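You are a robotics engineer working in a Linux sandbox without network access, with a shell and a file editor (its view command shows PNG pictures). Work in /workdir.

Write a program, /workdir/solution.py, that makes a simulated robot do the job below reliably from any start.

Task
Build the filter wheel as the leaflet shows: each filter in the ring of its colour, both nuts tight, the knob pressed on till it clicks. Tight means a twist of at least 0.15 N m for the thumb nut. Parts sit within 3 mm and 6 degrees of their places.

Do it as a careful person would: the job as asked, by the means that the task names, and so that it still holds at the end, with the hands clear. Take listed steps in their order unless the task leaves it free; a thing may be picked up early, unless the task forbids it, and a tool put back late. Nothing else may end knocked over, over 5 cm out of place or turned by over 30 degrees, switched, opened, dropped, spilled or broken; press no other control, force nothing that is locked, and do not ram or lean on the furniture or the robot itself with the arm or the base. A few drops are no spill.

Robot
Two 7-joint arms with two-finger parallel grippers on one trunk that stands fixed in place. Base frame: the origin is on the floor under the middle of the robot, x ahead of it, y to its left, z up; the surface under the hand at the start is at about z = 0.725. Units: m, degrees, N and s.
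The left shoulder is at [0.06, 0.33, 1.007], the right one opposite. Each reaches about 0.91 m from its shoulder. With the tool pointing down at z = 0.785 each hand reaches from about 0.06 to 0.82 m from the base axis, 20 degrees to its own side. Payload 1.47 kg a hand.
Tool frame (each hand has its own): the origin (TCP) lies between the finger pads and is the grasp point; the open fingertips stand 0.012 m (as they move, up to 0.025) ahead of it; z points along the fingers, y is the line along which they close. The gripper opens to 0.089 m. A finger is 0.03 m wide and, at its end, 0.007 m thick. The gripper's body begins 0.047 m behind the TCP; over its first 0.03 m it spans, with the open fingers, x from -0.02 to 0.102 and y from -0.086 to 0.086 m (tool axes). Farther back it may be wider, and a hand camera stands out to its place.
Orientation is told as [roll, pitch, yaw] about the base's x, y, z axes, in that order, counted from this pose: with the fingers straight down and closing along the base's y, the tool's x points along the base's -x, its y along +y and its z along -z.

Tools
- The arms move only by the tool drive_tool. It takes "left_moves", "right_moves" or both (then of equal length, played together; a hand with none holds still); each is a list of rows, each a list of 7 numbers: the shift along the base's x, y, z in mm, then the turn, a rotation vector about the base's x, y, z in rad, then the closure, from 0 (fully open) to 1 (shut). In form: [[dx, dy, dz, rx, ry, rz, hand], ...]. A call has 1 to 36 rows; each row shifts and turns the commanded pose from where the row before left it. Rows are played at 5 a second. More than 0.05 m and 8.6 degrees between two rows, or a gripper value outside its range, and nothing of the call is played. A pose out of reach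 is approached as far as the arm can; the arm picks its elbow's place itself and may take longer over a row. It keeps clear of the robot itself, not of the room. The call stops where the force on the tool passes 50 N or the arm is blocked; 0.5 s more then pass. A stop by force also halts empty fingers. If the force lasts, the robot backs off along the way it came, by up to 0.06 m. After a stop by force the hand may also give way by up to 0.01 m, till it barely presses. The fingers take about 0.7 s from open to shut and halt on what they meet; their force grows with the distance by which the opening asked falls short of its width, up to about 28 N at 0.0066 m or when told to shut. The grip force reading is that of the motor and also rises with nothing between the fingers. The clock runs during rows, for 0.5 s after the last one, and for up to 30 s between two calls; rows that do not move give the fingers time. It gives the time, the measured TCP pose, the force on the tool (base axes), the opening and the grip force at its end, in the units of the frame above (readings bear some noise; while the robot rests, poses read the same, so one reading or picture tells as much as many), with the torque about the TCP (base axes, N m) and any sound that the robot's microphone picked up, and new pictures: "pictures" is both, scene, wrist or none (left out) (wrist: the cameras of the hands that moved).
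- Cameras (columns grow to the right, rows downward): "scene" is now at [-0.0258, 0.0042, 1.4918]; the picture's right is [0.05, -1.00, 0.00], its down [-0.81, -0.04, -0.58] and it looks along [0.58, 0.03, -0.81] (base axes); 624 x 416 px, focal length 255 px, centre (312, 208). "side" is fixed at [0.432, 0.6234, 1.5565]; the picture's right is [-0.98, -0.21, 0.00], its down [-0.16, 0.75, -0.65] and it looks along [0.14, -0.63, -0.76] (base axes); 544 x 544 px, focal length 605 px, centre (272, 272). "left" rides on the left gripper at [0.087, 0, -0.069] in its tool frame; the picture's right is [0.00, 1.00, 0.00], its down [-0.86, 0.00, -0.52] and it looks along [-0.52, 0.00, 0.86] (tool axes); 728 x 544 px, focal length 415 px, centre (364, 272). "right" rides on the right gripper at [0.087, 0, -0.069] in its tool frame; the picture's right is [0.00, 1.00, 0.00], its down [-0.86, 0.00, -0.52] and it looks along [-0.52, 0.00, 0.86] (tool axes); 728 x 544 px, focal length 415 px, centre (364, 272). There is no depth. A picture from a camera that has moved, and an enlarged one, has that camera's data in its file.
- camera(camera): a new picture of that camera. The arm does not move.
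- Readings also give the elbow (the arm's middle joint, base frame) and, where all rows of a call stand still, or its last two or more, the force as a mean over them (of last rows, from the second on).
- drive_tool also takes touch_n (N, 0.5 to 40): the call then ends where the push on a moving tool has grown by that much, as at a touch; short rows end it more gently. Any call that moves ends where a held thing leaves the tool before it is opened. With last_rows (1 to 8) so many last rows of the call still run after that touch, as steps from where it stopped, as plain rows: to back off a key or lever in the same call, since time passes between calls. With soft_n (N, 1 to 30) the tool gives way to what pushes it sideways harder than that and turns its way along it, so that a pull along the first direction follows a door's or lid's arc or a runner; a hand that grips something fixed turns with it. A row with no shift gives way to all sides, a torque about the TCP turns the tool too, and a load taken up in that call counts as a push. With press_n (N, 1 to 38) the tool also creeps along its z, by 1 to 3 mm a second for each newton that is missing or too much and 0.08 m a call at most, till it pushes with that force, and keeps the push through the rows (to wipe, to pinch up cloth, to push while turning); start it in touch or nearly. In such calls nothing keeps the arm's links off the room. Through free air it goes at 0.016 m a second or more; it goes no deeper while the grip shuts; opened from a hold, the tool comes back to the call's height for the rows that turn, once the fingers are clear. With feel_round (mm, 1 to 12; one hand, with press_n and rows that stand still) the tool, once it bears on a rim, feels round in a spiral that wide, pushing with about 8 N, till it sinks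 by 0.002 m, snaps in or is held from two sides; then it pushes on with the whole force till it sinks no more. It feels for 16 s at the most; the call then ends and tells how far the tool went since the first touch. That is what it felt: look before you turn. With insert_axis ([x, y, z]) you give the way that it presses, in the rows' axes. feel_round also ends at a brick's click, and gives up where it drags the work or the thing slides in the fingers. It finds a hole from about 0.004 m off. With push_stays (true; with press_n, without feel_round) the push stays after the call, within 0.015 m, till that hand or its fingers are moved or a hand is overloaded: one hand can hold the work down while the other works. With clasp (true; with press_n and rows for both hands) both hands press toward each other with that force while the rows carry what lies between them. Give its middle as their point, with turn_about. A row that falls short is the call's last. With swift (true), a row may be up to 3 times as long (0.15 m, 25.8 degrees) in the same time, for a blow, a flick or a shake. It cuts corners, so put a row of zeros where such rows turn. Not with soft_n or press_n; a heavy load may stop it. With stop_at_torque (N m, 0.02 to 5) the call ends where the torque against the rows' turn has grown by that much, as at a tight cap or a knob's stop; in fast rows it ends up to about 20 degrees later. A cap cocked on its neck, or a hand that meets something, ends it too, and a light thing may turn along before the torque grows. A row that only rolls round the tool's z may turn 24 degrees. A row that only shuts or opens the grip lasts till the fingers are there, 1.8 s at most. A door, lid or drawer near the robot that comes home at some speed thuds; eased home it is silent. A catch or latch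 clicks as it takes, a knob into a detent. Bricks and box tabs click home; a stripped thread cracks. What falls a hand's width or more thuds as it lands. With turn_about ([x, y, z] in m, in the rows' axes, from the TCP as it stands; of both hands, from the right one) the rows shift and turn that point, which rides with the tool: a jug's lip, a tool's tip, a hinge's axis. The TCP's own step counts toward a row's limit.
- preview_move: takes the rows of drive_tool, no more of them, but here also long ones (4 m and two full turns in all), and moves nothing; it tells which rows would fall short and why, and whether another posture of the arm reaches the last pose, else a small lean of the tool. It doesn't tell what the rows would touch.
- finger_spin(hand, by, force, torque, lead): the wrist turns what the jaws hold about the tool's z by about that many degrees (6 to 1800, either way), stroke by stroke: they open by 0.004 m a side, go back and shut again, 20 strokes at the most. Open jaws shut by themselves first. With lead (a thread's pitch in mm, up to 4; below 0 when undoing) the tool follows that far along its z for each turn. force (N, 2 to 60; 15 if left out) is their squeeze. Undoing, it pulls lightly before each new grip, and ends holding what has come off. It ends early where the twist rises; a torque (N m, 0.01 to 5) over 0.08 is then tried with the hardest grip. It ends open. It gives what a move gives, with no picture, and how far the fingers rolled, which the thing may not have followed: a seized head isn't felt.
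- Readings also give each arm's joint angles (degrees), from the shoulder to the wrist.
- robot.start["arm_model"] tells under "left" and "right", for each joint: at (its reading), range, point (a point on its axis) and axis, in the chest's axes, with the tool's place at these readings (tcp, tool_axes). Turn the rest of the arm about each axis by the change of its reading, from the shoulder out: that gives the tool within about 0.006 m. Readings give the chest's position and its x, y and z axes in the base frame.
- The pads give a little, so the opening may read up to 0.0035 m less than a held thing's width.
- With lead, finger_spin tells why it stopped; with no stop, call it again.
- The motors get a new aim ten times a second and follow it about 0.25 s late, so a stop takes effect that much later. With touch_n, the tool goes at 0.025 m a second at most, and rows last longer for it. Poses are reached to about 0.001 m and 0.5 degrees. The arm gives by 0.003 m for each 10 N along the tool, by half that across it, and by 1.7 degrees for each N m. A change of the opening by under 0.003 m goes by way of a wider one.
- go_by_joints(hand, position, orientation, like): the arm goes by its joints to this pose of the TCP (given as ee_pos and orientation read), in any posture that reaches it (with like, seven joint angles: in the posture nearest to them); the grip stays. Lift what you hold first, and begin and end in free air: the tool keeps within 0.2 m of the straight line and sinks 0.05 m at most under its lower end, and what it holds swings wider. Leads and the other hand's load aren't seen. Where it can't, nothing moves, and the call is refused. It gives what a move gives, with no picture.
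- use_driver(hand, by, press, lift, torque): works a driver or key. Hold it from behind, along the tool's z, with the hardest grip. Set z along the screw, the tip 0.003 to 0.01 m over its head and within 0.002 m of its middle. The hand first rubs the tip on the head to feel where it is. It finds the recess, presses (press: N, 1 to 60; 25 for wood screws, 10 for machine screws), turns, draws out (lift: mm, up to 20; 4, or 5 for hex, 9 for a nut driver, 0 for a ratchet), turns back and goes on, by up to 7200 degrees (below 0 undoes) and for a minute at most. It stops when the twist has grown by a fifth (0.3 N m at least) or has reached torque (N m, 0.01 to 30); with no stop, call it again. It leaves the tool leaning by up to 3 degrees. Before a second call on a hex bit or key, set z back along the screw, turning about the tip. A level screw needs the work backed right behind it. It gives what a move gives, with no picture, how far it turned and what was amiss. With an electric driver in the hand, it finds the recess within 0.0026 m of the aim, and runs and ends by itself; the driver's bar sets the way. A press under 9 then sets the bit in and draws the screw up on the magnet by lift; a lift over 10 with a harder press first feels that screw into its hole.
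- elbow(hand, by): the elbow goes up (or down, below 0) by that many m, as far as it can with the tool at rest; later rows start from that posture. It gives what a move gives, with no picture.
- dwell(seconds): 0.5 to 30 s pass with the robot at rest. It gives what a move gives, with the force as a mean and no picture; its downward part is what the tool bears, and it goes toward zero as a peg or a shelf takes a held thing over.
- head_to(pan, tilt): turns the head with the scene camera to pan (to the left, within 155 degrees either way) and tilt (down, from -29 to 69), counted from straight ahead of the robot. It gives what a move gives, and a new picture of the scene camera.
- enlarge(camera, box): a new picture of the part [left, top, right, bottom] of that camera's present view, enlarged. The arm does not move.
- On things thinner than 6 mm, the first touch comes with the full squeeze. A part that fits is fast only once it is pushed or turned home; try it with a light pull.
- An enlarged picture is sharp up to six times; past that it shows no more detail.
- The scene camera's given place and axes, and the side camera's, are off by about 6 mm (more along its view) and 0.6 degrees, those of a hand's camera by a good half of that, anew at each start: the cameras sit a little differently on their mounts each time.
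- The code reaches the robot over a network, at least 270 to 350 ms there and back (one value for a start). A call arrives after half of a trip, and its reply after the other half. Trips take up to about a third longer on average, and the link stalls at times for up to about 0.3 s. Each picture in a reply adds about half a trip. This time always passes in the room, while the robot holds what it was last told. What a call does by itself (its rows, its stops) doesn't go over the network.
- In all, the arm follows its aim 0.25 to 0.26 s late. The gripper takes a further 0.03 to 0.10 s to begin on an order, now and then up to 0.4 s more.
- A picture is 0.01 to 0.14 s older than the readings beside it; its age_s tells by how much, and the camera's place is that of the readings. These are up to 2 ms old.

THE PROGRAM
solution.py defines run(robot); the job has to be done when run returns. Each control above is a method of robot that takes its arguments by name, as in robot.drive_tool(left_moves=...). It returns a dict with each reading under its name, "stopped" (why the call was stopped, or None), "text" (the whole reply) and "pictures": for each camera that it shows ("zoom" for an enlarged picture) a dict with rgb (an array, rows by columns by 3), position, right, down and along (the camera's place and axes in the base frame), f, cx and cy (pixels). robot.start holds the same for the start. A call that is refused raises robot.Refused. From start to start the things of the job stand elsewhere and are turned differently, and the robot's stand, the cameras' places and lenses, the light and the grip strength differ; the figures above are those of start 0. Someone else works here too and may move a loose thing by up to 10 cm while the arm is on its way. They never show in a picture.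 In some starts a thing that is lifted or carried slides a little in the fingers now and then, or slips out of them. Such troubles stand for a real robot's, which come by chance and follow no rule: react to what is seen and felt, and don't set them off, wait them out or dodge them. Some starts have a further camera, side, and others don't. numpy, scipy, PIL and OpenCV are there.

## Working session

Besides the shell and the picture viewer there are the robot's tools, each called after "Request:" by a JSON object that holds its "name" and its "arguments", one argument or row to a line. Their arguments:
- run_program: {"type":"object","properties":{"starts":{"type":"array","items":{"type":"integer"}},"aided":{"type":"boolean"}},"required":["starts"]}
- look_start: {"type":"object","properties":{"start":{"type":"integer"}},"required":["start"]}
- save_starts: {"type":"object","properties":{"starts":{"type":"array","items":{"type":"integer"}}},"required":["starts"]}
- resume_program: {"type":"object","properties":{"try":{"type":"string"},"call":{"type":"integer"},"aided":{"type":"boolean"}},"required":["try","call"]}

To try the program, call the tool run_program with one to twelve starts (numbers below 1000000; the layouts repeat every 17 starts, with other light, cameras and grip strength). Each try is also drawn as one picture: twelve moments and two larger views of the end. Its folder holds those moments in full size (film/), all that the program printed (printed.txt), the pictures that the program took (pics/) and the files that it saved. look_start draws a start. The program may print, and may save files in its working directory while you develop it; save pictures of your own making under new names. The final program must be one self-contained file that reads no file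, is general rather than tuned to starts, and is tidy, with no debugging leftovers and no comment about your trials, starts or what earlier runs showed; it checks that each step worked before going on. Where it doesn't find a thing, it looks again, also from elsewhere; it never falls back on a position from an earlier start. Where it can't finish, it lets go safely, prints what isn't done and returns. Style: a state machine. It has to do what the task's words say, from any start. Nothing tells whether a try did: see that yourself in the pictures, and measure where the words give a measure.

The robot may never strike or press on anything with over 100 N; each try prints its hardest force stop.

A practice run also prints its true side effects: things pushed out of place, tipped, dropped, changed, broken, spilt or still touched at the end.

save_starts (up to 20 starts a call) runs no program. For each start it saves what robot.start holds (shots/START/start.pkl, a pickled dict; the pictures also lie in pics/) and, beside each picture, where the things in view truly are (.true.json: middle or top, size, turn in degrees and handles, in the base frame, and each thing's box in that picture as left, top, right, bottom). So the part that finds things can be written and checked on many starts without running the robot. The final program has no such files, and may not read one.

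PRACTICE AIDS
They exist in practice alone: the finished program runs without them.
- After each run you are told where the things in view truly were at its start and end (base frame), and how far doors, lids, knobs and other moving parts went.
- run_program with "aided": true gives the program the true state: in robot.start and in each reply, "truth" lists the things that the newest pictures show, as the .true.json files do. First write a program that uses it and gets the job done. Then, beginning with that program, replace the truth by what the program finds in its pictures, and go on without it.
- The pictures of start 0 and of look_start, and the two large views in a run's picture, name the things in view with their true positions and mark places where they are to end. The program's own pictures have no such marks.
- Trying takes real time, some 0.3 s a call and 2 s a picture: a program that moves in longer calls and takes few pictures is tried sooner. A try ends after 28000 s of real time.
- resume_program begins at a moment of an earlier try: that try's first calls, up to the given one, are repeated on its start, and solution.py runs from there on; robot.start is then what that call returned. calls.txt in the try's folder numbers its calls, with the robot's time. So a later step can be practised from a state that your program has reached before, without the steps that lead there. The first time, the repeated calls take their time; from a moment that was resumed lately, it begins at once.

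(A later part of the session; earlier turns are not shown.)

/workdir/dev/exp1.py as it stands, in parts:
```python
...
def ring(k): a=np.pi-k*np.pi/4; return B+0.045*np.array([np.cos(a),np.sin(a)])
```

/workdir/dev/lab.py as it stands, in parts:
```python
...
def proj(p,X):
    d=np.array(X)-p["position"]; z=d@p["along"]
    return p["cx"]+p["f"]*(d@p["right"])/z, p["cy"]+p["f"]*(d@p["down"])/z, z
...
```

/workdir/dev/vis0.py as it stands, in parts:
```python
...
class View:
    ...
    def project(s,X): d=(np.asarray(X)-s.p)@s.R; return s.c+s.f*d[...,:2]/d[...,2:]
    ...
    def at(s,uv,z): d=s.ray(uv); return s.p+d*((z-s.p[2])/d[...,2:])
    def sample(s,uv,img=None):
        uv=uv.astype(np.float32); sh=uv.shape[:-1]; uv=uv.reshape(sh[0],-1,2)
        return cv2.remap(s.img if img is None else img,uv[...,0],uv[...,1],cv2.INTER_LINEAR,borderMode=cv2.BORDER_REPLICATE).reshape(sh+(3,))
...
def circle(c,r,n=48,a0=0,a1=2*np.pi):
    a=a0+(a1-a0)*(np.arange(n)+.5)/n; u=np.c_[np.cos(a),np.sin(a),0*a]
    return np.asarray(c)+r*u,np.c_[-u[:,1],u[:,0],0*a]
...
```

View /workdir/w/m.png

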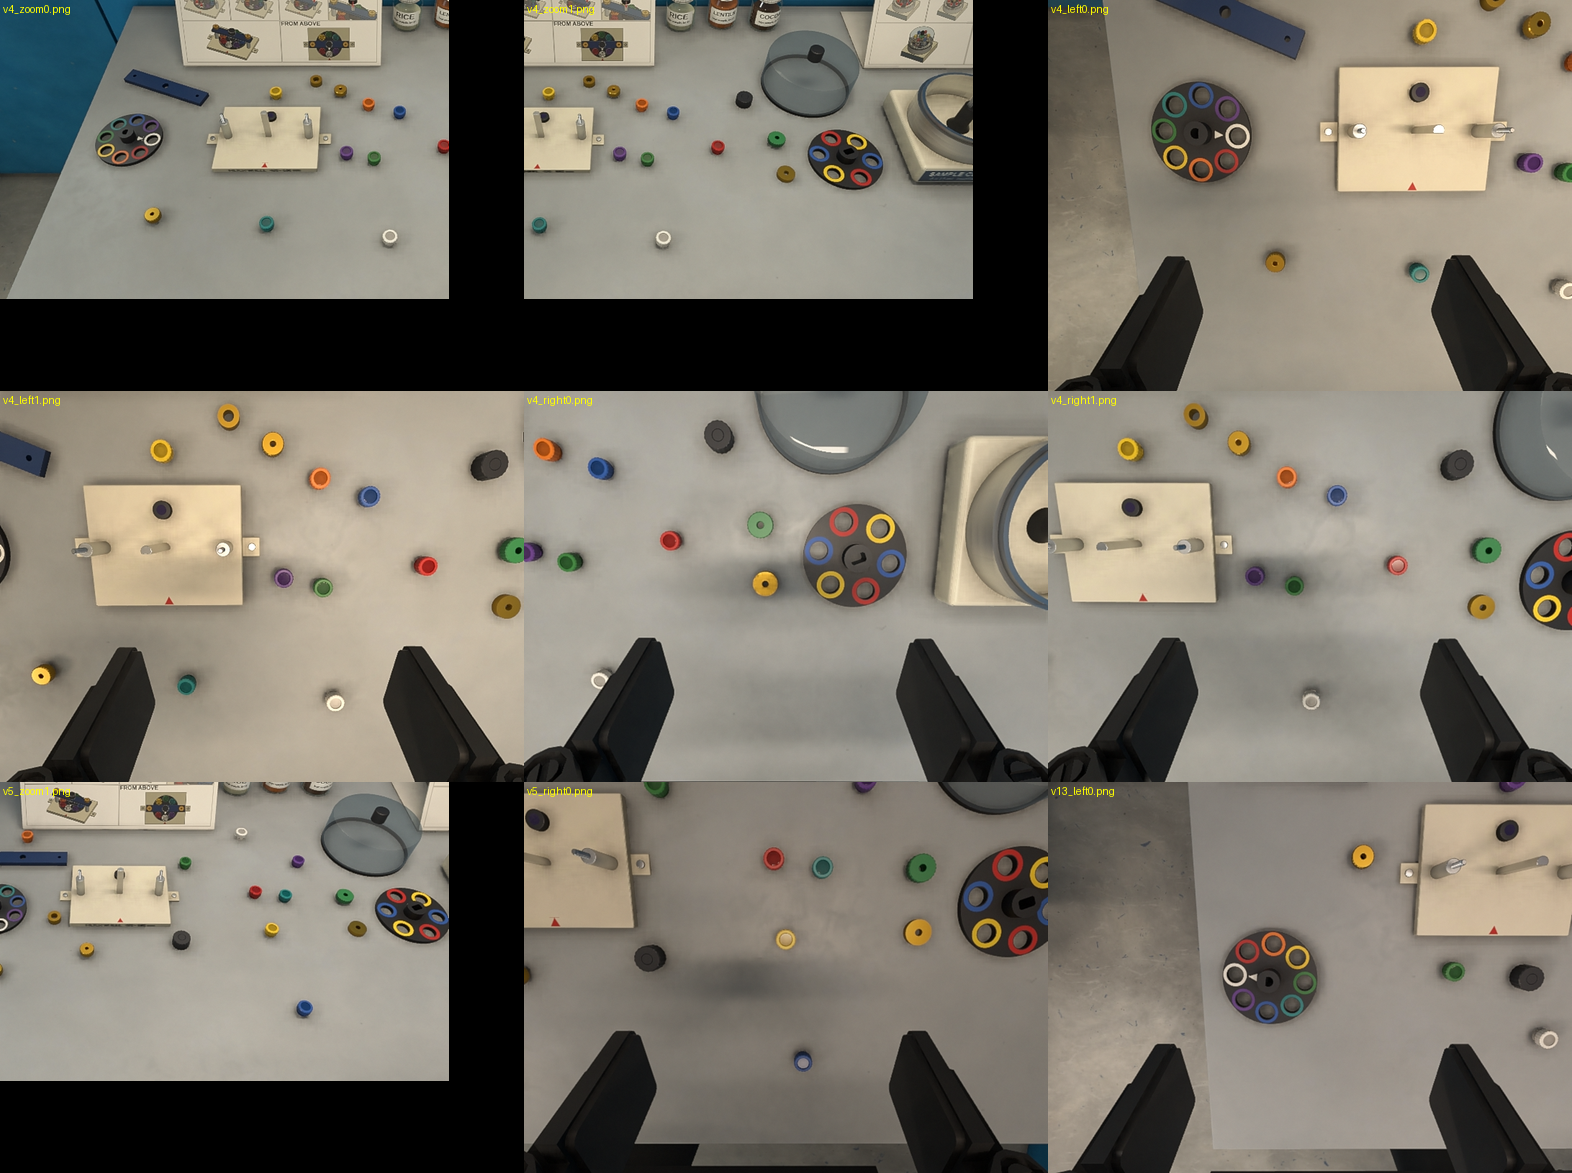

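```bash
cd /workdir; cat > w/col.py <<'EOF'
import sys,pickle,json,glob; sys.path.insert(0,'dev')
from vis0 import *
np.set_printoptions(precision=2,suppress=True,linewidth=170)
C={}; tiles={}
for i in range(17):
    s=pickle.load(open(f'shots/{i}/start.pkl','rb'))
    for cam in('left','right','side'):
        v=View(s['pictures'][cam]); 
        for t in json.load(open(f'shots/{i}/pics/000_{cam}.true.json'))['things']:
            if 'box' not in t or t['size'][0]>0.05: continue
            b=t['box']; 
            if b[0]<12 or b[1]<12 or b[2]>v.rgb.shape[1]-12 or b[3]>v.rgb.shape[0]-12: continue
            m=8; patch=v.rgb[b[1]-m:b[3]+m,b[0]-m:b[2]+m]
            border=np.concatenate([patch[0],patch[-1],patch[:,0],patch[:,-1]]); bg=np.median(border,0)
            if np.std(border.mean(1))>14: continue
            c=v.at([(b[0]+b[2])/2-.5,(b[1]+b[3])/2-.5],t['centre'][2]); c[2]=t['foot_top_z'][1]
            rho=np.median(v.sample(v.project(circle(c,0.0098)[0])[None])[0],0)/bg
            C.setdefault(t['name'],[]).append(rho); tiles.setdefault(t['name'],[]).append(cv2.resize(patch,(56,56),interpolation=cv2.INTER_CUBIC))
for n,r in sorted(C.items()):
    r=np.array(r); hsv=cv2.cvtColor(r[None].astype('f'),cv2.COLOR_RGB2HSV)[0]; hsv[:,0]=(hsv[:,0]+40)%360-40
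    print(f'{n:16s}',len(r),np.median(r,0),'H',np.percentile(hsv[:,0],[0,10,50,90,100]).round(),'S',np.percentile(hsv[:,1],[0,10,50,100]),'V',np.percentile(hsv[:,2],[0,10,50,90,100]))
M=np.zeros((56*len(tiles),56*22,3),'uint8')
for k,(n,T) in enumerate(sorted(tiles.items())):
    for j,t in enumerate(T[::max(len(T)//22,1)][:22]): M[k*56:k*56+56,j*56:j*56+56]=t
cv2.imwrite('w/m.png',M[...,::-1])
EOF
python3 w/col.py
```

```text
blue filter      35 [0.44 0.58 0.94] H [219. 221. 222. 223. 228.] S [0.32 0.41 0.54 0.62] V [0.81 0.87 0.94 1.01 1.06]
clamp washer     17 [0.87 0.67 0.23] H [41. 41. 42. 44. 45.] S [0.72 0.73 0.74 0.76] V [0.6  0.72 0.87 1.23 1.64]
green filter     36 [0.5  0.77 0.51] H [116. 119. 122. 125. 127.] S [0.26 0.27 0.37 0.46] V [0.7  0.74 0.77 0.84 0.96]
orange filter    35 [1.29 0.76 0.47] H [20. 21. 22. 25. 26.] S [0.52 0.58 0.65 0.74] V [1.17 1.23 1.29 1.37 1.48]
purple filter    29 [0.66 0.5  0.83] H [267. 267. 269. 272. 274.] S [0.23 0.33 0.41 0.47] V [0.77 0.8  0.83 0.92 1.04]
red filter       29 [1.07 0.43 0.42] H [0. 1. 1. 2. 3.] S [0.49 0.54 0.59 0.71] V [0.94 1.01 1.07 1.12 1.17]
rotor thumb nut  14 [0.38 0.83 0.51] H [134. 135. 136. 137. 138.] S [0.48 0.51 0.54 0.56] V [0.81 0.81 0.83 0.85 0.85]
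spacer bush      29 [1.   0.8  0.36] H [37. 39. 41. 44. 71.] S [0.33 0.46 0.67 0.75] V [0.47 0.69 1.   1.42 1.8 ]
teal filter      34 [0.43 0.79 0.8 ] H [180. 180. 181. 182. 183.] S [0.21 0.35 0.45 0.58] V [0.73 0.77 0.8  0.85 1.01]
thumb nut        82 [0.93 0.74 0.35] H [35. 38. 41. 50. 72.] S [0.18 0.49 0.64 0.77] V [0.51 0.69 0.93 1.53 2.04]
wheel knob       33 [0.39 0.39 0.39] H [-40. -17. 263. 304. 315.] S [0.02 0.02 0.03 0.05] V [0.34 0.37 0.4  0.49 0.58]
white filter     43 [1.37 1.33 1.29] H [ 6. 22. 28. 36. 66.] S [0.   0.03 0.05 0.08] V [1.17 1.27 1.37 1.48 1.64]
yellow filter    40 [1.35 1.15 0.52] H [41. 44. 45. 47. 48.] S [0.44 0.54 0.61 0.73] V [1.2  1.25 1.35 1.43 1.47]
```

View /workdir/w/m.png

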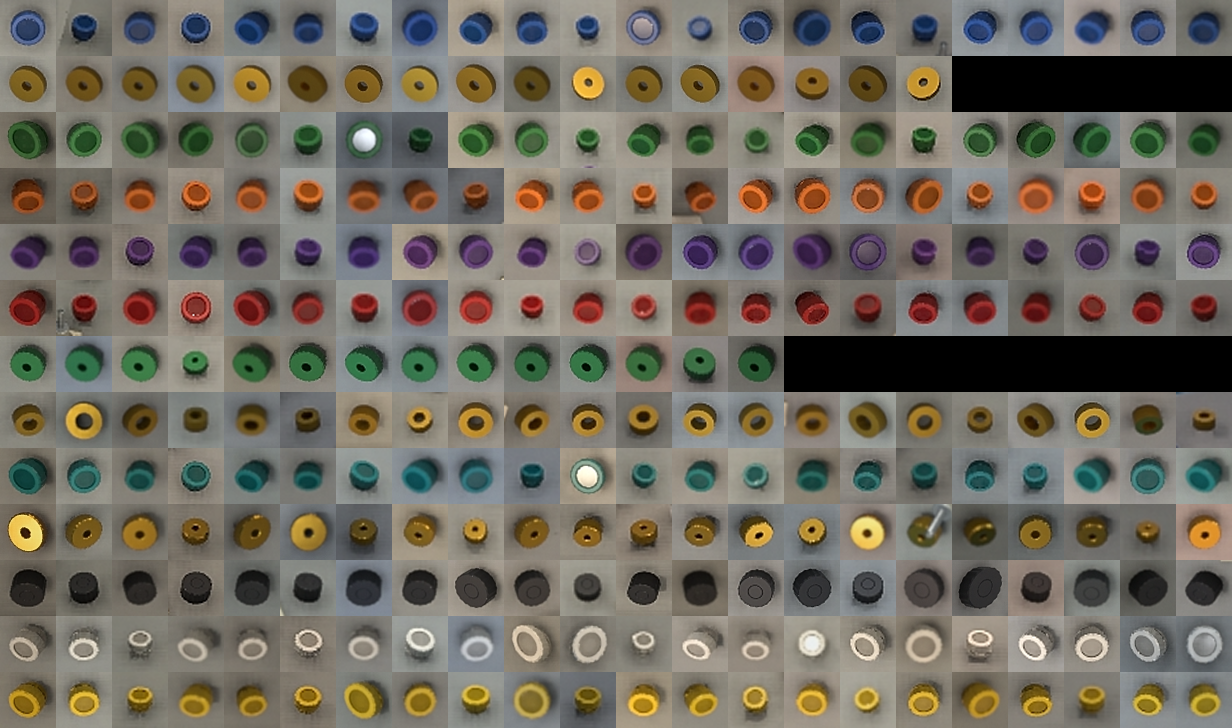

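```bash
mkdir -p /workdir/src; cd /workdir; cat > src/00_head.py <<'EOF'
"""Builds the filter wheel in the leaflet's order: bush, disc, filters, bar, thumb nuts, knob.

The head camera surveys the bench. The hand cameras are calibrated against the fixed base plate,
and then locate each part before it is gripped, in the fingers before it is fitted, and in its
seat afterwards. Lengths are in metres and angles in degrees; a pose is a 4 x 4 matrix.
"""
import itertools
from dataclasses import dataclass, field

import cv2
import numpy as np
from scipy import ndimage
from scipy.optimize import least_squares
from scipy.spatial.transform import Rotation

MM = 0.001
UP = np.array([0.0, 0.0, 1.0])

# ------------------------------------------------------------------------------------ the kit
# Heights on the base count from the top of its plate, in the base's own frame, whose x axis
# runs from the red mark to the sensor.

BENCH_Z = 0.725
BENCH_AREA = (0.22, 0.92, -0.56, 0.60)
PLATE_SIZE = (150 * MM, 190 * MM, 12 * MM)
POST_Y = 76 * MM
SHAFT_TOP, POST_TOP, STUD_TOP = 66 * MM, 42 * MM, 64 * MM
BAR_SIZE = (184 * MM, 32 * MM, 10 * MM)
DISC_THICKNESS = 8 * MM
RING_CIRCLE, RING_INNER, RING_OUTER = 45 * MM, 11.1 * MM, 14.8 * MM
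RING_ORDER = ("white", "red", "orange", "yellow", "green", "teal", "blue", "purple")
HUES = {"red": 1, "orange": 22, "yellow": 44, "green": 122, "teal": 181, "blue": 222, "purple": 269}


@dataclass(frozen=True)
class Shape:
    """A round part, in mm: stacked cylinders (radius, bottom, top) and rims (radius, height)."""
    solids: tuple
    rims: tuple

    @property
    def radius(self):
        return max(solid[0] for solid in self.solids) * MM

    @property
    def height(self):
        return max(rim[1] for rim in self.rims) * MM


SHAPES = {
    "filter": Shape(((10, 0, 7), (12.2, 7, 16.6)), ((11.3, 17.8), (7.8, 17.6), (12.2, 7), (10, 0))),
    "nut": Shape(((8, 0, 4.5), (12.8, 4.5, 14.8)), ((12, 16), (3.8, 16), (12.8, 4.5))),
    "bush": Shape(((12.5, 0, 12),), ((12.5, 12), (6.25, 12), (12.5, 0), (6.25, 0))),
    "knob": Shape(((15.8, 0, 18.6),), ((15, 20), (6.7, 20), (15.8, 0))),
    "washer": Shape(((15.5, 0, 9),), ((15.5, 9), (4.3, 9), (15.5, 0))),
    "wide nut": Shape(((15.8, 4, 15),), ((15, 16), (4.3, 16), (15.8, 4))),
    "disc": Shape(((61, 0, 8), (14, 8, 26)), ((14, 26),)),
}


# ----------------------------------------------------------------------------------- geometry

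def wrap(angle):
    return (angle + 180) % 360 - 180


def heading(vector):
    return np.degrees(np.arctan2(vector[1], vector[0]))


def frame(position=(0, 0, 0), yaw=0.0, pitch=0.0, roll=0.0):
    pose = np.eye(4)
    pose[:3, :3] = Rotation.from_euler("xyz", [roll, pitch, yaw], degrees=True).as_matrix()
    pose[:3, 3] = position
    return pose


def nudge(change):
    """The pose of a small change: a shift, then a rotation vector in radians."""
    pose = np.eye(4)
    pose[:3, :3] = Rotation.from_rotvec(change[3:]).as_matrix()
    pose[:3, 3] = change[:3]
    return pose


def inverse(pose):
    return np.linalg.inv(pose)


def carry(pose, points):
    return np.asarray(points) @ pose[:3, :3].T + pose[:3, 3]


def yaw_of(pose):
    return heading(pose[:3, 0])


def lean_of(pose):
    return np.degrees(np.arccos(np.clip(pose[2, 2], -1, 1)))


def gap(first, second):
    """The level distance between two poses."""
    return float(np.linalg.norm(first[:2, 3] - second[:2, 3]))


def ring_centre(colour):
    """The middle of a ring in the disc's frame, whose x axis points away from the white ring."""
    angle = np.pi - RING_ORDER.index(colour) * np.pi / 4
    return np.array([RING_CIRCLE * np.cos(angle), RING_CIRCLE * np.sin(angle), DISC_THICKNESS])


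# An outline is an array of edge samples: point (3), tangent (3) and the number of its curve.

def circle(centre, radius, count=40):
    angle = 2 * np.pi * (np.arange(count) + 0.5) / count
    out = np.c_[np.cos(angle), np.sin(angle), np.zeros(count)]
    return np.c_[np.asarray(centre) + radius * out, np.cross(UP, out)]


def segment(start, end, count):
    start, end = np.asarray(start, float), np.asarray(end, float)
    along = (np.arange(count)[:, None] + 0.5) / count
    tangent = (end - start) / np.linalg.norm(end - start)
    return np.c_[start + along * (end - start), np.tile(tangent, (count, 1))]


def rectangle(half_x, half_y, z, spacing=4 * MM):
    corners = np.array([[half_x, half_y, z], [-half_x, half_y, z],
                        [-half_x, -half_y, z], [half_x, -half_y, z]])
    return np.vstack([segment(a, b, int(np.linalg.norm(b - a) / spacing))
                      for a, b in zip(corners, np.roll(corners, -1, axis=0))])


def outline_of(curves):
    return np.vstack([np.c_[curve, np.full(len(curve), k)] for k, curve in enumerate(curves)])


def hidden(points, eye, cylinders):
    """Which points lie behind upright cylinders (x, y, radius, bottom, top), seen from the eye."""
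    ray = eye - points
    flat = np.maximum((ray[:, :2] ** 2).sum(1), 1e-12)
    rise = np.where(abs(ray[:, 2]) < 1e-9, 1e-9, ray[:, 2])
    covered = np.zeros(len(points), bool)
    for x, y, radius, bottom, top in cylinders:
        offset = points[:, :2] - [x, y]
        middle = -(offset * ray[:, :2]).sum(1) / flat
        spread = middle ** 2 - ((offset ** 2).sum(1) - radius ** 2) / flat
        half = np.sqrt(np.maximum(spread, 0))
        ends = np.sort([(bottom - points[:, 2]) / rise, (top - points[:, 2]) / rise], axis=0)
        enter = np.maximum(np.maximum(middle - half, ends[0]), 0)
        covered |= (spread > 0) & (enter < np.minimum(np.minimum(middle + half, ends[1]), 1))
    return covered


def round_outline(shape, eye, count=40):
    """The edges of a round part that show from the eye, all in the part's frame."""
    curves = [circle((0, 0, z * MM), radius * MM, count) for radius, z in shape.rims]
    radius, bottom, top = np.array(max(shape.solids)) * MM
    reach = np.hypot(*eye[:2])
    if reach > 2 * radius:
        angles = np.arctan2(eye[1], eye[0]) + np.array([1, -1]) * np.arccos(radius / reach)
        feet = radius * np.c_[np.cos(angles), np.sin(angles)]
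        curves.append(np.vstack([segment([*xy, bottom], [*xy, top], count // 8) for xy in feet]))
    outline = outline_of(curves)
    solids = [(0, 0, (r - 0.1) * MM, (z0 + 0.1) * MM, (z1 - 0.1) * MM) for r, z0, z1 in shape.solids]
    return outline[~hidden(outline[:, :3], eye, solids)]


def base_outline():
    mark = np.array([[-73.4, 5.85, 0.1], [-62.6, 0, 0.1], [-73.4, -5.85, 0.1]]) * MM
    return outline_of([rectangle(74.4 * MM, 94.4 * MM, -0.6 * MM),
                       np.vstack([segment(mark[0], mark[1], 8), segment(mark[1], mark[2], 8)]),
                       circle((45 * MM, 0, 8 * MM), 6 * MM, 24)])


def disc_outline():
    return outline_of([circle(ring_centre(colour) + 0.4 * MM * UP, RING_OUTER, 32)
                       for colour in RING_ORDER])


def bar_outline():
    top = BAR_SIZE[2]
    return outline_of([rectangle(BAR_SIZE[0] / 2, BAR_SIZE[1] / 2, top, 3 * MM),
                       circle((0, 0, top), 6.75 * MM, 32),
                       circle((POST_Y, 0, top), 3.45 * MM, 20),
                       circle((-POST_Y, 0, top), 3.45 * MM, 20)])


BASE_OUTLINE, DISC_OUTLINE, BAR_OUTLINE = base_outline(), disc_outline(), bar_outline()


def outline_for(kind, pose, view, count=40):
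    if kind in ("base", "disc", "bar"):
        return {"base": BASE_OUTLINE, "disc": DISC_OUTLINE, "bar": BAR_OUTLINE}[kind]
    return round_outline(SHAPES[kind], carry(inverse(pose), view.eye), count)


EOF
cat > src/10_view.py <<'EOF'
# ----------------------------------------------------------------------------------- pictures

class View:
    """A picture with its camera. The mount is the correction to the camera's reported pose."""

    def __init__(self, picture, mount=None):
        self.rgb = picture["rgb"]
        self.image = cv2.GaussianBlur(self.rgb.astype(np.float32), (0, 0), 0.8)
        self.focal = picture["f"]
        self.centre = np.array([picture["cx"], picture["cy"]]) - 0.5
        u, _, vt = np.linalg.svd(np.array([picture[k] for k in ("right", "down", "along")]).T)
        self.reported = frame(picture["position"])
        self.reported[:3, :3] = u @ vt
        self.clear = np.ones(self.rgb.shape[:2], np.float32)
        self.clear[:3] = self.clear[-3:] = self.clear[:, :3] = self.clear[:, -3:] = 0
        self.pose = self.reported
        self._grain = None
        if mount is not None:
            self.remount(mount)

    def remount(self, mount):
        self.pose = self.reported @ nudge(mount)

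    @property
    def eye(self):
        return self.pose[:3, 3]

    def project(self, points):
        local = (np.asarray(points) - self.eye) @ self.pose[:3, :3]
        return self.centre + self.focal * local[..., :2] / np.maximum(local[..., 2:], 1e-3)

    def scale(self, points):
        """Pixels per metre at these points."""
        return self.focal / np.maximum((np.asarray(points) - self.eye) @ self.pose[:3, 2], 1e-3)

    def sample(self, layer, pixels):
        grid = pixels.astype(np.float32).reshape(-1, pixels.shape[-2], 2)
        values = cv2.remap(layer, grid[..., 0], grid[..., 1], cv2.INTER_LINEAR)
        return values.reshape(pixels.shape[:-1] + layer.shape[2:])

    def shows(self, points):
        return self.sample(self.clear, self.project(points)) > 0.99

    def block(self, corners):
        """Leaves out the part of the picture that a convex body covers."""
        pixels = np.clip(self.project(corners), -1e4, 1e4).astype(np.int32)
        cv2.fillConvexPoly(self.clear, cv2.convexHull(pixels), 0)

    def trace(self, outline, pose):
        """The outline's pixels, and its normals there."""
        pixels = self.project(carry(pose, outline[:, :3]))
        step = self.project(carry(pose, outline[:, :3] + 1e-4 * outline[:, 3:6])) - pixels
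        step /= np.maximum(np.linalg.norm(step, axis=1, keepdims=True), 1e-9)
        return pixels, np.c_[step[:, 1], -step[:, 0]]

    @property
    def grain(self):
        """Per pixel, the doubled direction of its edge; its length nears 1 on a clear edge."""
        if self._grain is None:
            level = np.log(self.image + 25)
            dx, dy = cv2.Sobel(level, -1, 1, 0) / 8, cv2.Sobel(level, -1, 0, 1) / 8
            xx, yy, xy = (dx * dx).sum(2), (dy * dy).sum(2), (dx * dy).sum(2)
            length = np.sqrt(xx + yy) + 1e-6
            weight = self.clear / (length * (length + 0.035))
            self._grain = np.dstack([(xx - yy) * weight, 2 * xy * weight]).astype(np.float32)
        return self._grain

    def match(self, outline, pose, shifts):
        """How well the outline lies on edges (0 to 1), for each shift of the pose."""
        pixels, normal = self.trace(outline, pose)
        middle = carry(pose, outline[:, :3].mean(0))
        moved = pixels + (self.project(middle + shifts) - self.project(middle))[:, None]
        doubled = np.c_[normal[:, 0] ** 2 - normal[:, 1] ** 2, 2 * normal[:, 0] * normal[:, 1]]
        support = (self.sample(self.grain, moved) * doubled).sum(2)
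        curve = outline[:, 6].astype(int)
        weight = 1 / np.sqrt(np.bincount(curve)[curve])
        return support @ weight / weight.sum()

    def edges(self, outline, pose, reach):
        """The strongest edge near each sample: its pixel, its normal, and metres per pixel there,
        which is zero where no edge was found."""
        pixels, normal = self.trace(outline, pose)
        scale = self.scale(carry(pose, outline[:, :3]))
        span = np.clip(reach * scale, 2.0, 60.0)
        steps = np.linspace(-1, 1, 2 * int(1.5 * span.max()) + 3)
        across = normal[:, None]
        line = pixels[:, None] + (steps * span[:, None])[..., None] * across
        slope = 0
        for aside in (-1.5, 0, 1.5):
            beside = line + aside * across[..., ::-1] * [1, -1]
            slope += (self.sample(self.image, beside + 0.7 * across)
                      - self.sample(self.image, beside - 0.7 * across))
        slope = np.linalg.norm(slope, axis=2) / 3
        peak = np.clip(np.argmax(slope * (1 - 0.5 * steps ** 2), axis=1), 1, len(steps) - 2)
        before, top, after = (slope[np.arange(len(peak)), peak + k] for k in (-1, 0, 1))
        between = np.clip(0.5 * (before - after) / np.minimum(before - 2 * top + after, -1e-6), -1, 1)
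        found = pixels + ((steps[peak] + between * (steps[1] - steps[0])) * span)[:, None] * normal
        good = (top >= np.maximum(before, after)) & (top > 3) & (self.sample(self.clear, found) > 0.99)
        return found, normal, good / scale


def refine(sights, start, reaches, slack=None):
    """Fits parameters to edges. A sight is (view, outline, place), where place(parameters) gives
    the outline's pose. Slack is how far each parameter is expected to stray from its start.
    Gives the parameters and the share of the samples in view that lie on an edge."""
    start = np.asarray(start, float)
    values = start

    def errors(trial, seen):
        parts = []
        for (view, outline, place), (found, normal, weight) in zip(sights, seen):
            points = carry(place(trial), outline[:, :3])
            parts.append(((view.project(points) - found) * normal).sum(1) * weight / MM)
        if slack is not None:
            parts.append(0.1 * (trial - start) / slack)
        return np.concatenate(parts)

    for reach in reaches:
        seen = [view.edges(outline, place(values), reach) for view, outline, place in sights]
        values = least_squares(errors, values, args=(seen,), loss="cauchy", x_scale="jac",
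                               f_scale=max(0.25 * reach / MM, 0.1), max_nfev=30).x
    found = np.concatenate([weight for _, _, weight in seen]) > 0
    close = abs(errors(values, seen)[:len(found)]) < 0.35
    in_view = sum(view.shows(carry(place(values), outline[:, :3])).sum()
                  for view, outline, place in sights)
    return values, (found & close).sum() / max(in_view, 20)


def shift_grid(first, second, half, step):
    """Shifts over a square that is spanned by two directions."""
    ticks = np.arange(-half, half + step / 2, step)
    a, b = np.meshgrid(ticks, ticks)
    return a.reshape(-1, 1) * np.asarray(first) + b.reshape(-1, 1) * np.asarray(second)


def locate(view, kind, pose, half=8 * MM, turns=(0,)):
    """Looks for a part near a pose, at that pose's height. Gives its pose and the match."""
    outline = outline_for(kind, pose, view)
    shifts = shift_grid((1, 0, 0), (0, 1, 0), half, 0.5 * MM)
    tries = [frame(pose[:3, 3], turn) @ frame(-pose[:3, 3]) @ pose for turn in turns]
    scores = np.array([view.match(outline, tried, shifts) for tried in tries])
    turn, shift = np.unravel_index(np.argmax(scores), scores.shape)
    return frame(shifts[shift]) @ tries[turn], scores[turn, shift]


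def settle(view, kind, pose, reaches=(1.2 * MM, 0.6 * MM), outline=None, slack=None):
    """Refines the level place and the yaw of a part. Gives its pose and the share of edges found."""
    def place(v):
        return frame(pose[:3, 3] + [v[0], v[1], 0], np.degrees(v[2])) @ frame(-pose[:3, 3]) @ pose

    if outline is None:
        outline = outline_for(kind, pose, view)
    if slack is None:
        slack = [5 * MM, 5 * MM, 0.2 if kind in ("base", "disc", "bar") else 1e-4]
    values, share = refine([(view, outline, place)], np.zeros(3), reaches, np.array(slack))
    return place(values), share


def stitch(tiles):
    """Joins enlarged pictures, all from one camera pose, into one picture."""
    focal = np.median([tile["f"] for tile in tiles])
    spans = np.array([[-t["cx"], -t["cy"], t["rgb"].shape[1] - t["cx"], t["rgb"].shape[0] - t["cy"]]
                      for t in tiles]) * [[focal / t["f"]] for t in tiles]
    corner = spans[:, :2].min(0)
    size = tuple(int(n) for n in spans[:, 2:].max(0) - corner)
    total, weight = 0, 0
    for tile, span in zip(tiles, spans):
        zoom = focal / tile["f"]
        warp = np.c_[zoom * np.eye(2), span[:2] - corner + (zoom - 1) / 2]
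        inside = np.pad(np.ones(np.subtract(tile["rgb"].shape[:2], 2), np.uint8), 1)
        share = cv2.warpAffine(cv2.distanceTransform(inside, cv2.DIST_L1, 3), warp, size) ** 3
        total += cv2.warpAffine(tile["rgb"], warp, size) * share[..., None]
        weight += share
    rgb = (total / np.maximum(weight, 1e-6)[..., None]).round().astype(np.uint8)
    view = View({**tiles[0], "rgb": rgb, "f": focal, "cx": -corner[0], "cy": -corner[1]})
    view.clear *= weight > 20
    return view


EOF
cat > src/20_find.py <<'EOF'
# ------------------------------------------------------------------------------ finding parts

@dataclass
class Sighting:
    kind: str
    colour: str
    pose: np.ndarray
    match: float


def disk(radius):
    return cv2.getStructuringElement(cv2.MORPH_ELLIPSE, (2 * radius + 1, 2 * radius + 1))


class Chart:
    """A picture as a map of the bench at 1 mm a cell, with colours relative to the bare bench."""

    def __init__(self, view, bench, area=BENCH_AREA, bare=None):
        self.view, self.bench = view, bench
        self.origin = np.array([area[0], area[2], bench + 9 * MM])
        rows, columns = np.mgrid[:round((area[1] - area[0]) / MM), :round((area[3] - area[2]) / MM)]
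        self.points = self.point(rows, columns)
        pixels = view.project(self.points)
        self.valid = view.sample(view.clear, pixels) > 0.99
        image = view.sample(view.image, pixels) + 1
        plain = self.valid & bare(self.points) if bare else self.valid
        if plain.sum() < 1000:
            plain = self.valid
        self.light = np.broadcast_to(np.median(image[plain], axis=0), image.shape)
        for lowest, highest in ((0.55, 1.25), (0.8, 1.12)):
            _, saturation, value = self.hsv(image / self.light)
            weight = np.float32(plain & (saturation < 0.1) & (value > lowest) & (value < highest))
            weight = weight[..., None] + np.float32(1e-4)
            mixed = weight * np.where(weight > 0.5, image, self.light)
            self.light = self.smooth(mixed) / self.smooth(weight)[..., None]
        self.hue, self.saturation, self.value = self.hsv(image / self.light)

    @staticmethod
    def hsv(rgb):
        hsv = cv2.cvtColor(np.float32(rgb).reshape(1, -1, 3), cv2.COLOR_RGB2HSV)
        return np.moveaxis(hsv.reshape(np.shape(rgb)), -1, 0)

    @staticmethod
    def smooth(layer):
        small = cv2.resize(layer, None, fx=0.2, fy=0.2, interpolation=cv2.INTER_AREA)
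        return cv2.resize(cv2.GaussianBlur(small, (0, 0), 3.5), layer.shape[1::-1])

    def point(self, row, column):
        return self.origin + MM * np.stack([row, column, np.zeros_like(row)], axis=-1)

    def cell(self, points):
        cells = np.round((np.asarray(points) - self.origin)[..., :2] / MM).astype(int)
        return tuple(np.moveaxis(np.clip(cells, 0, np.subtract(self.valid.shape, 1)), -1, 0))

    def tint(self, points):
        """Hue, saturation and value at points in space."""
        return self.hsv(self.view.sample(self.view.image, self.view.project(points))
                        / self.light[self.cell(points)])

    @staticmethod
    def is_colour(colour, hue, saturation, value):
        if colour == "white":
            return (value > 1.13) & (saturation < 0.13)
        if colour == "black":
            return (value < 0.6) & (saturation < 0.2)
        if colour == "cream":
            return (value > 1.1) & (saturation < 0.35)
        width, least = {"red": (11, 0.25), "orange": (10, 0.3), "yellow": (14, 0.3)}.get(colour, (20, 0.18))
        return (abs(wrap(hue - HUES[colour])) < width) & (saturation > least)

    def mask(self, colour):
        return self.valid & self.is_colour(colour, self.hue, self.saturation, self.value)

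    def things(self):
        """Where the picture shows anything but the bench."""
        odd = np.uint8(self.valid & ((self.saturation > 0.14) | (self.value < 0.62) | (self.value > 1.14)))
        odd = cv2.morphologyEx(cv2.morphologyEx(odd, cv2.MORPH_CLOSE, disk(3)), cv2.MORPH_OPEN, disk(2))
        return odd > 0

    def spots(self, mask, smallest, largest):
        """The middles of a mask's round patches, with radii between the given ones in mm."""
        solid = ndimage.binary_fill_holes(cv2.morphologyEx(np.uint8(mask), cv2.MORPH_CLOSE, disk(2)))
        depth = cv2.GaussianBlur(cv2.distanceTransform(np.uint8(solid), cv2.DIST_L2, 5), (0, 0), 2)
        peaks = (depth == cv2.dilate(depth, disk(int(smallest) + 3))) & (depth > smallest) & (depth < largest)
        return list(self.point(*np.nonzero(peaks)))

    def slab(self, mask, size, height):
        """The pose of the patch most like a slab of this size, up to half a turn, and its fill."""
        coarse = cv2.resize(np.float32(mask), None, fx=1 / 3, fy=1 / 3, interpolation=cv2.INTER_AREA)
        half = int(np.hypot(*size[:2]) / 6 / MM) + 6
        cells = np.stack(np.mgrid[-half:half + 1, -half:half + 1], axis=-1) * 3 * MM
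        best = (-1, None)
        for yaw in range(0, 180, 3):
            beyond = (abs(cells @ frame(yaw=yaw)[:2, :2]) - np.array(size[:2]) / 2).max(-1)
            inside, around = beyond < 0, (beyond > 6 * MM) & (beyond < 15 * MM)
            kernel = np.float32(inside / inside.sum() - around / around.sum())
            fill = cv2.filter2D(coarse, -1, kernel, borderType=cv2.BORDER_CONSTANT)
            row, column = np.unravel_index(np.argmax(fill), fill.shape)
            if fill[row, column] > best[0]:
                best = (fill[row, column], frame(self.point(3 * row + 1, 3 * column + 1), yaw))
        fill, pose = best
        pose[2, 3] = height
        return pose, fill


def find_base(chart):
    pose, fill = chart.slab(chart.mask("cream"), PLATE_SIZE, chart.bench + PLATE_SIZE[2])
    if fill < 0.5:
        return None
    pose, match = locate(chart.view, "base", pose, 9 * MM, [a + b for a in (0, 180) for b in np.arange(-3, 3.1, 0.75)])
    return Sighting("base", "cream", settle(chart.view, "base", pose)[0], match) if match > 0.15 else None


def find_bar(chart):
    pose, fill = chart.slab(chart.mask("blue"), BAR_SIZE, chart.bench)
    if fill < 0.45:
        return None
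    pose, match = locate(chart.view, "bar", pose, 9 * MM, np.arange(-3, 3.1, 0.75))
    return Sighting("bar", "blue", settle(chart.view, "bar", pose)[0], match) if match > 0.15 else None


def ring_agreement(chart, pose):
    """The share of the rings' paint that has the colour it should have with the disc so."""
    paint = DISC_OUTLINE[:, :3] + np.cross(UP, DISC_OUTLINE[:, 3:6]) * (RING_OUTER - RING_INNER) / 2
    tints = chart.tint(carry(pose, paint)).reshape(3, len(RING_ORDER), -1)
    return np.mean([chart.is_colour(colour, *tints[:, k]).mean() for k, colour in enumerate(RING_ORDER)])


def find_disc(chart):
    best = None
    for spot in chart.spots(chart.things(), 35, 75):
        pose = frame([*spot[:2], chart.bench])
        pose, _ = locate(chart.view, "disc", pose, 9 * MM, np.arange(0, 45, 1.5))
        pose = max((pose @ frame(yaw=45 * k) for k in range(8)), key=lambda p: ring_agreement(chart, p))
        agreement = ring_agreement(chart, pose)
        if agreement > (best.match if best else 0.45):
            best = Sighting("disc", "black", settle(chart.view, "disc", pose)[0], agreement)
    return best


KINDS_BY_COLOUR = {"yellow": ("filter", "nut", "bush", "washer"), "green": ("filter", "wide nut"),
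                   "black": ("knob",)}


def find_round_parts(chart):
    """The small round parts that stand on the bench, the best matches first."""
    found = []
    for colour in RING_ORDER + ("black",):
        for spot in chart.spots(chart.mask(colour), 6, 21):
            options = []
            for kind in KINDS_BY_COLOUR.get(colour, ("filter",)):
                pose, match = locate(chart.view, kind, frame([*spot[:2], chart.bench]), 11 * MM)
                options.append(Sighting(kind, colour, pose, match))
            best = max(options, key=lambda option: option.match)
            shape = SHAPES[best.kind]
            face = carry(best.pose, circle((0, 0, shape.height), 0.78 * shape.radius)[:, :3])
            if colour == "yellow":
                face = np.vstack([face, face - 6 * MM * UP])
            painted = chart.is_colour(colour, *chart.tint(face)) & chart.view.shows(face)
            if best.match > 0.2 and painted.mean() > (0.3 if colour == "yellow" else 0.6):
                best.pose = settle(chart.view, best.kind, best.pose, (0.8 * MM,))[0]
                found.append(best)
    kept = []
    for sighting in sorted(found, key=lambda s: -s.match):
        if all(gap(sighting.pose, other.pose) > 20 * MM for other in kept):
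            kept.append(sighting)
    return kept


EOF
cat > w/t1.py <<'EOF'
import sys,pickle,json,glob,time,collections
exec(''.join(open(f).read() for f in sorted(glob.glob('src/[012]*.py'))))
def ident(n):
    return {'spacer bush':('bush','yellow'),'thumb nut':('nut','yellow'),'wheel knob':('knob','black'),'clamp washer':('washer','yellow'),'rotor thumb nut':('wide nut','green'),'filter disc':('disc','black'),'bridge bar':('bar','blue')}.get(n) or ('filter',n.split()[0])
st=collections.defaultdict(list)
for i in range(17):
    s=pickle.load(open(f'shots/{i}/start.pkl','rb')); T={}
    for f in glob.glob(f'shots/{i}/pics/*.true.json'):
        for t in json.load(open(f))['things']: T[tuple(t['centre'])]=t
    for cam in('left','right','side'):
        t0=time.time(); v=View(s['pictures'][cam])
        if cam!='side': v.clear[335:,:230]=0; v.clear[335:,500:]=0
        ch=Chart(v,0.725); F=find_round_parts(ch); b=find_base(ch); F+=[x for x in (find_disc(ch),find_bar(ch)) if x]
        if cam=='left': print(i,'base',b and (b.pose[:2,3].round(3),round(yaw_of(b.pose),1),round(b.match,2)),round(time.time()-t0,1),end='; ')
        used=set()
        for t in json.load(open(f'shots/{i}/pics/000_{cam}.true.json'))['things']:
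            if 'box' not in t or 'leaflet' in t['name'] or t['name']=='rotor': continue
            P=np.array(t['centre'])+np.r_[circle((0,0,0),t['size'][0]/2+0.004)[:,:3]]
            if not v.shows(P).all(): continue
            near=[k for k,f in enumerate(F) if np.hypot(*(f.pose[:2,3]-t['centre'][:2]))<0.025]
            ok=[k for k in near if (F[k].kind,F[k].colour)==ident(t['name'])]
            if ok: st[t['name']].append(F[ok[0]].match)
            else: st['MISS'].append((i,cam,t['name'],[(F[k].kind,F[k].colour,round(F[k].match,2)) for k in near]))
        for f in F:
            if all(np.hypot(*(f.pose[:2,3]-c[:2]))>0.025 for c in T): st['FALSE'].append((f.kind,f.colour,round(float(f.match),2)))
print()
for k,v in st.items():
    if k=='MISS': print(k,*v,sep='\n')
    elif k=='FALSE':
        d=collections.defaultdict(list)
        for a,b,c in v: d[a,b].append(c)
        print({k:(len(x),max(x)) for k,x in d.items()})
    else: print(k,len(v),np.percentile(v,[0,10,50,100]).round(2))
EOF
python3 w/t1.py | sed 's/np.float64//g; s/array//g'
```

```text
Still running in the background as job /tmp/bash_jobs.1000/2eed69533c38 (pid 1767).
```

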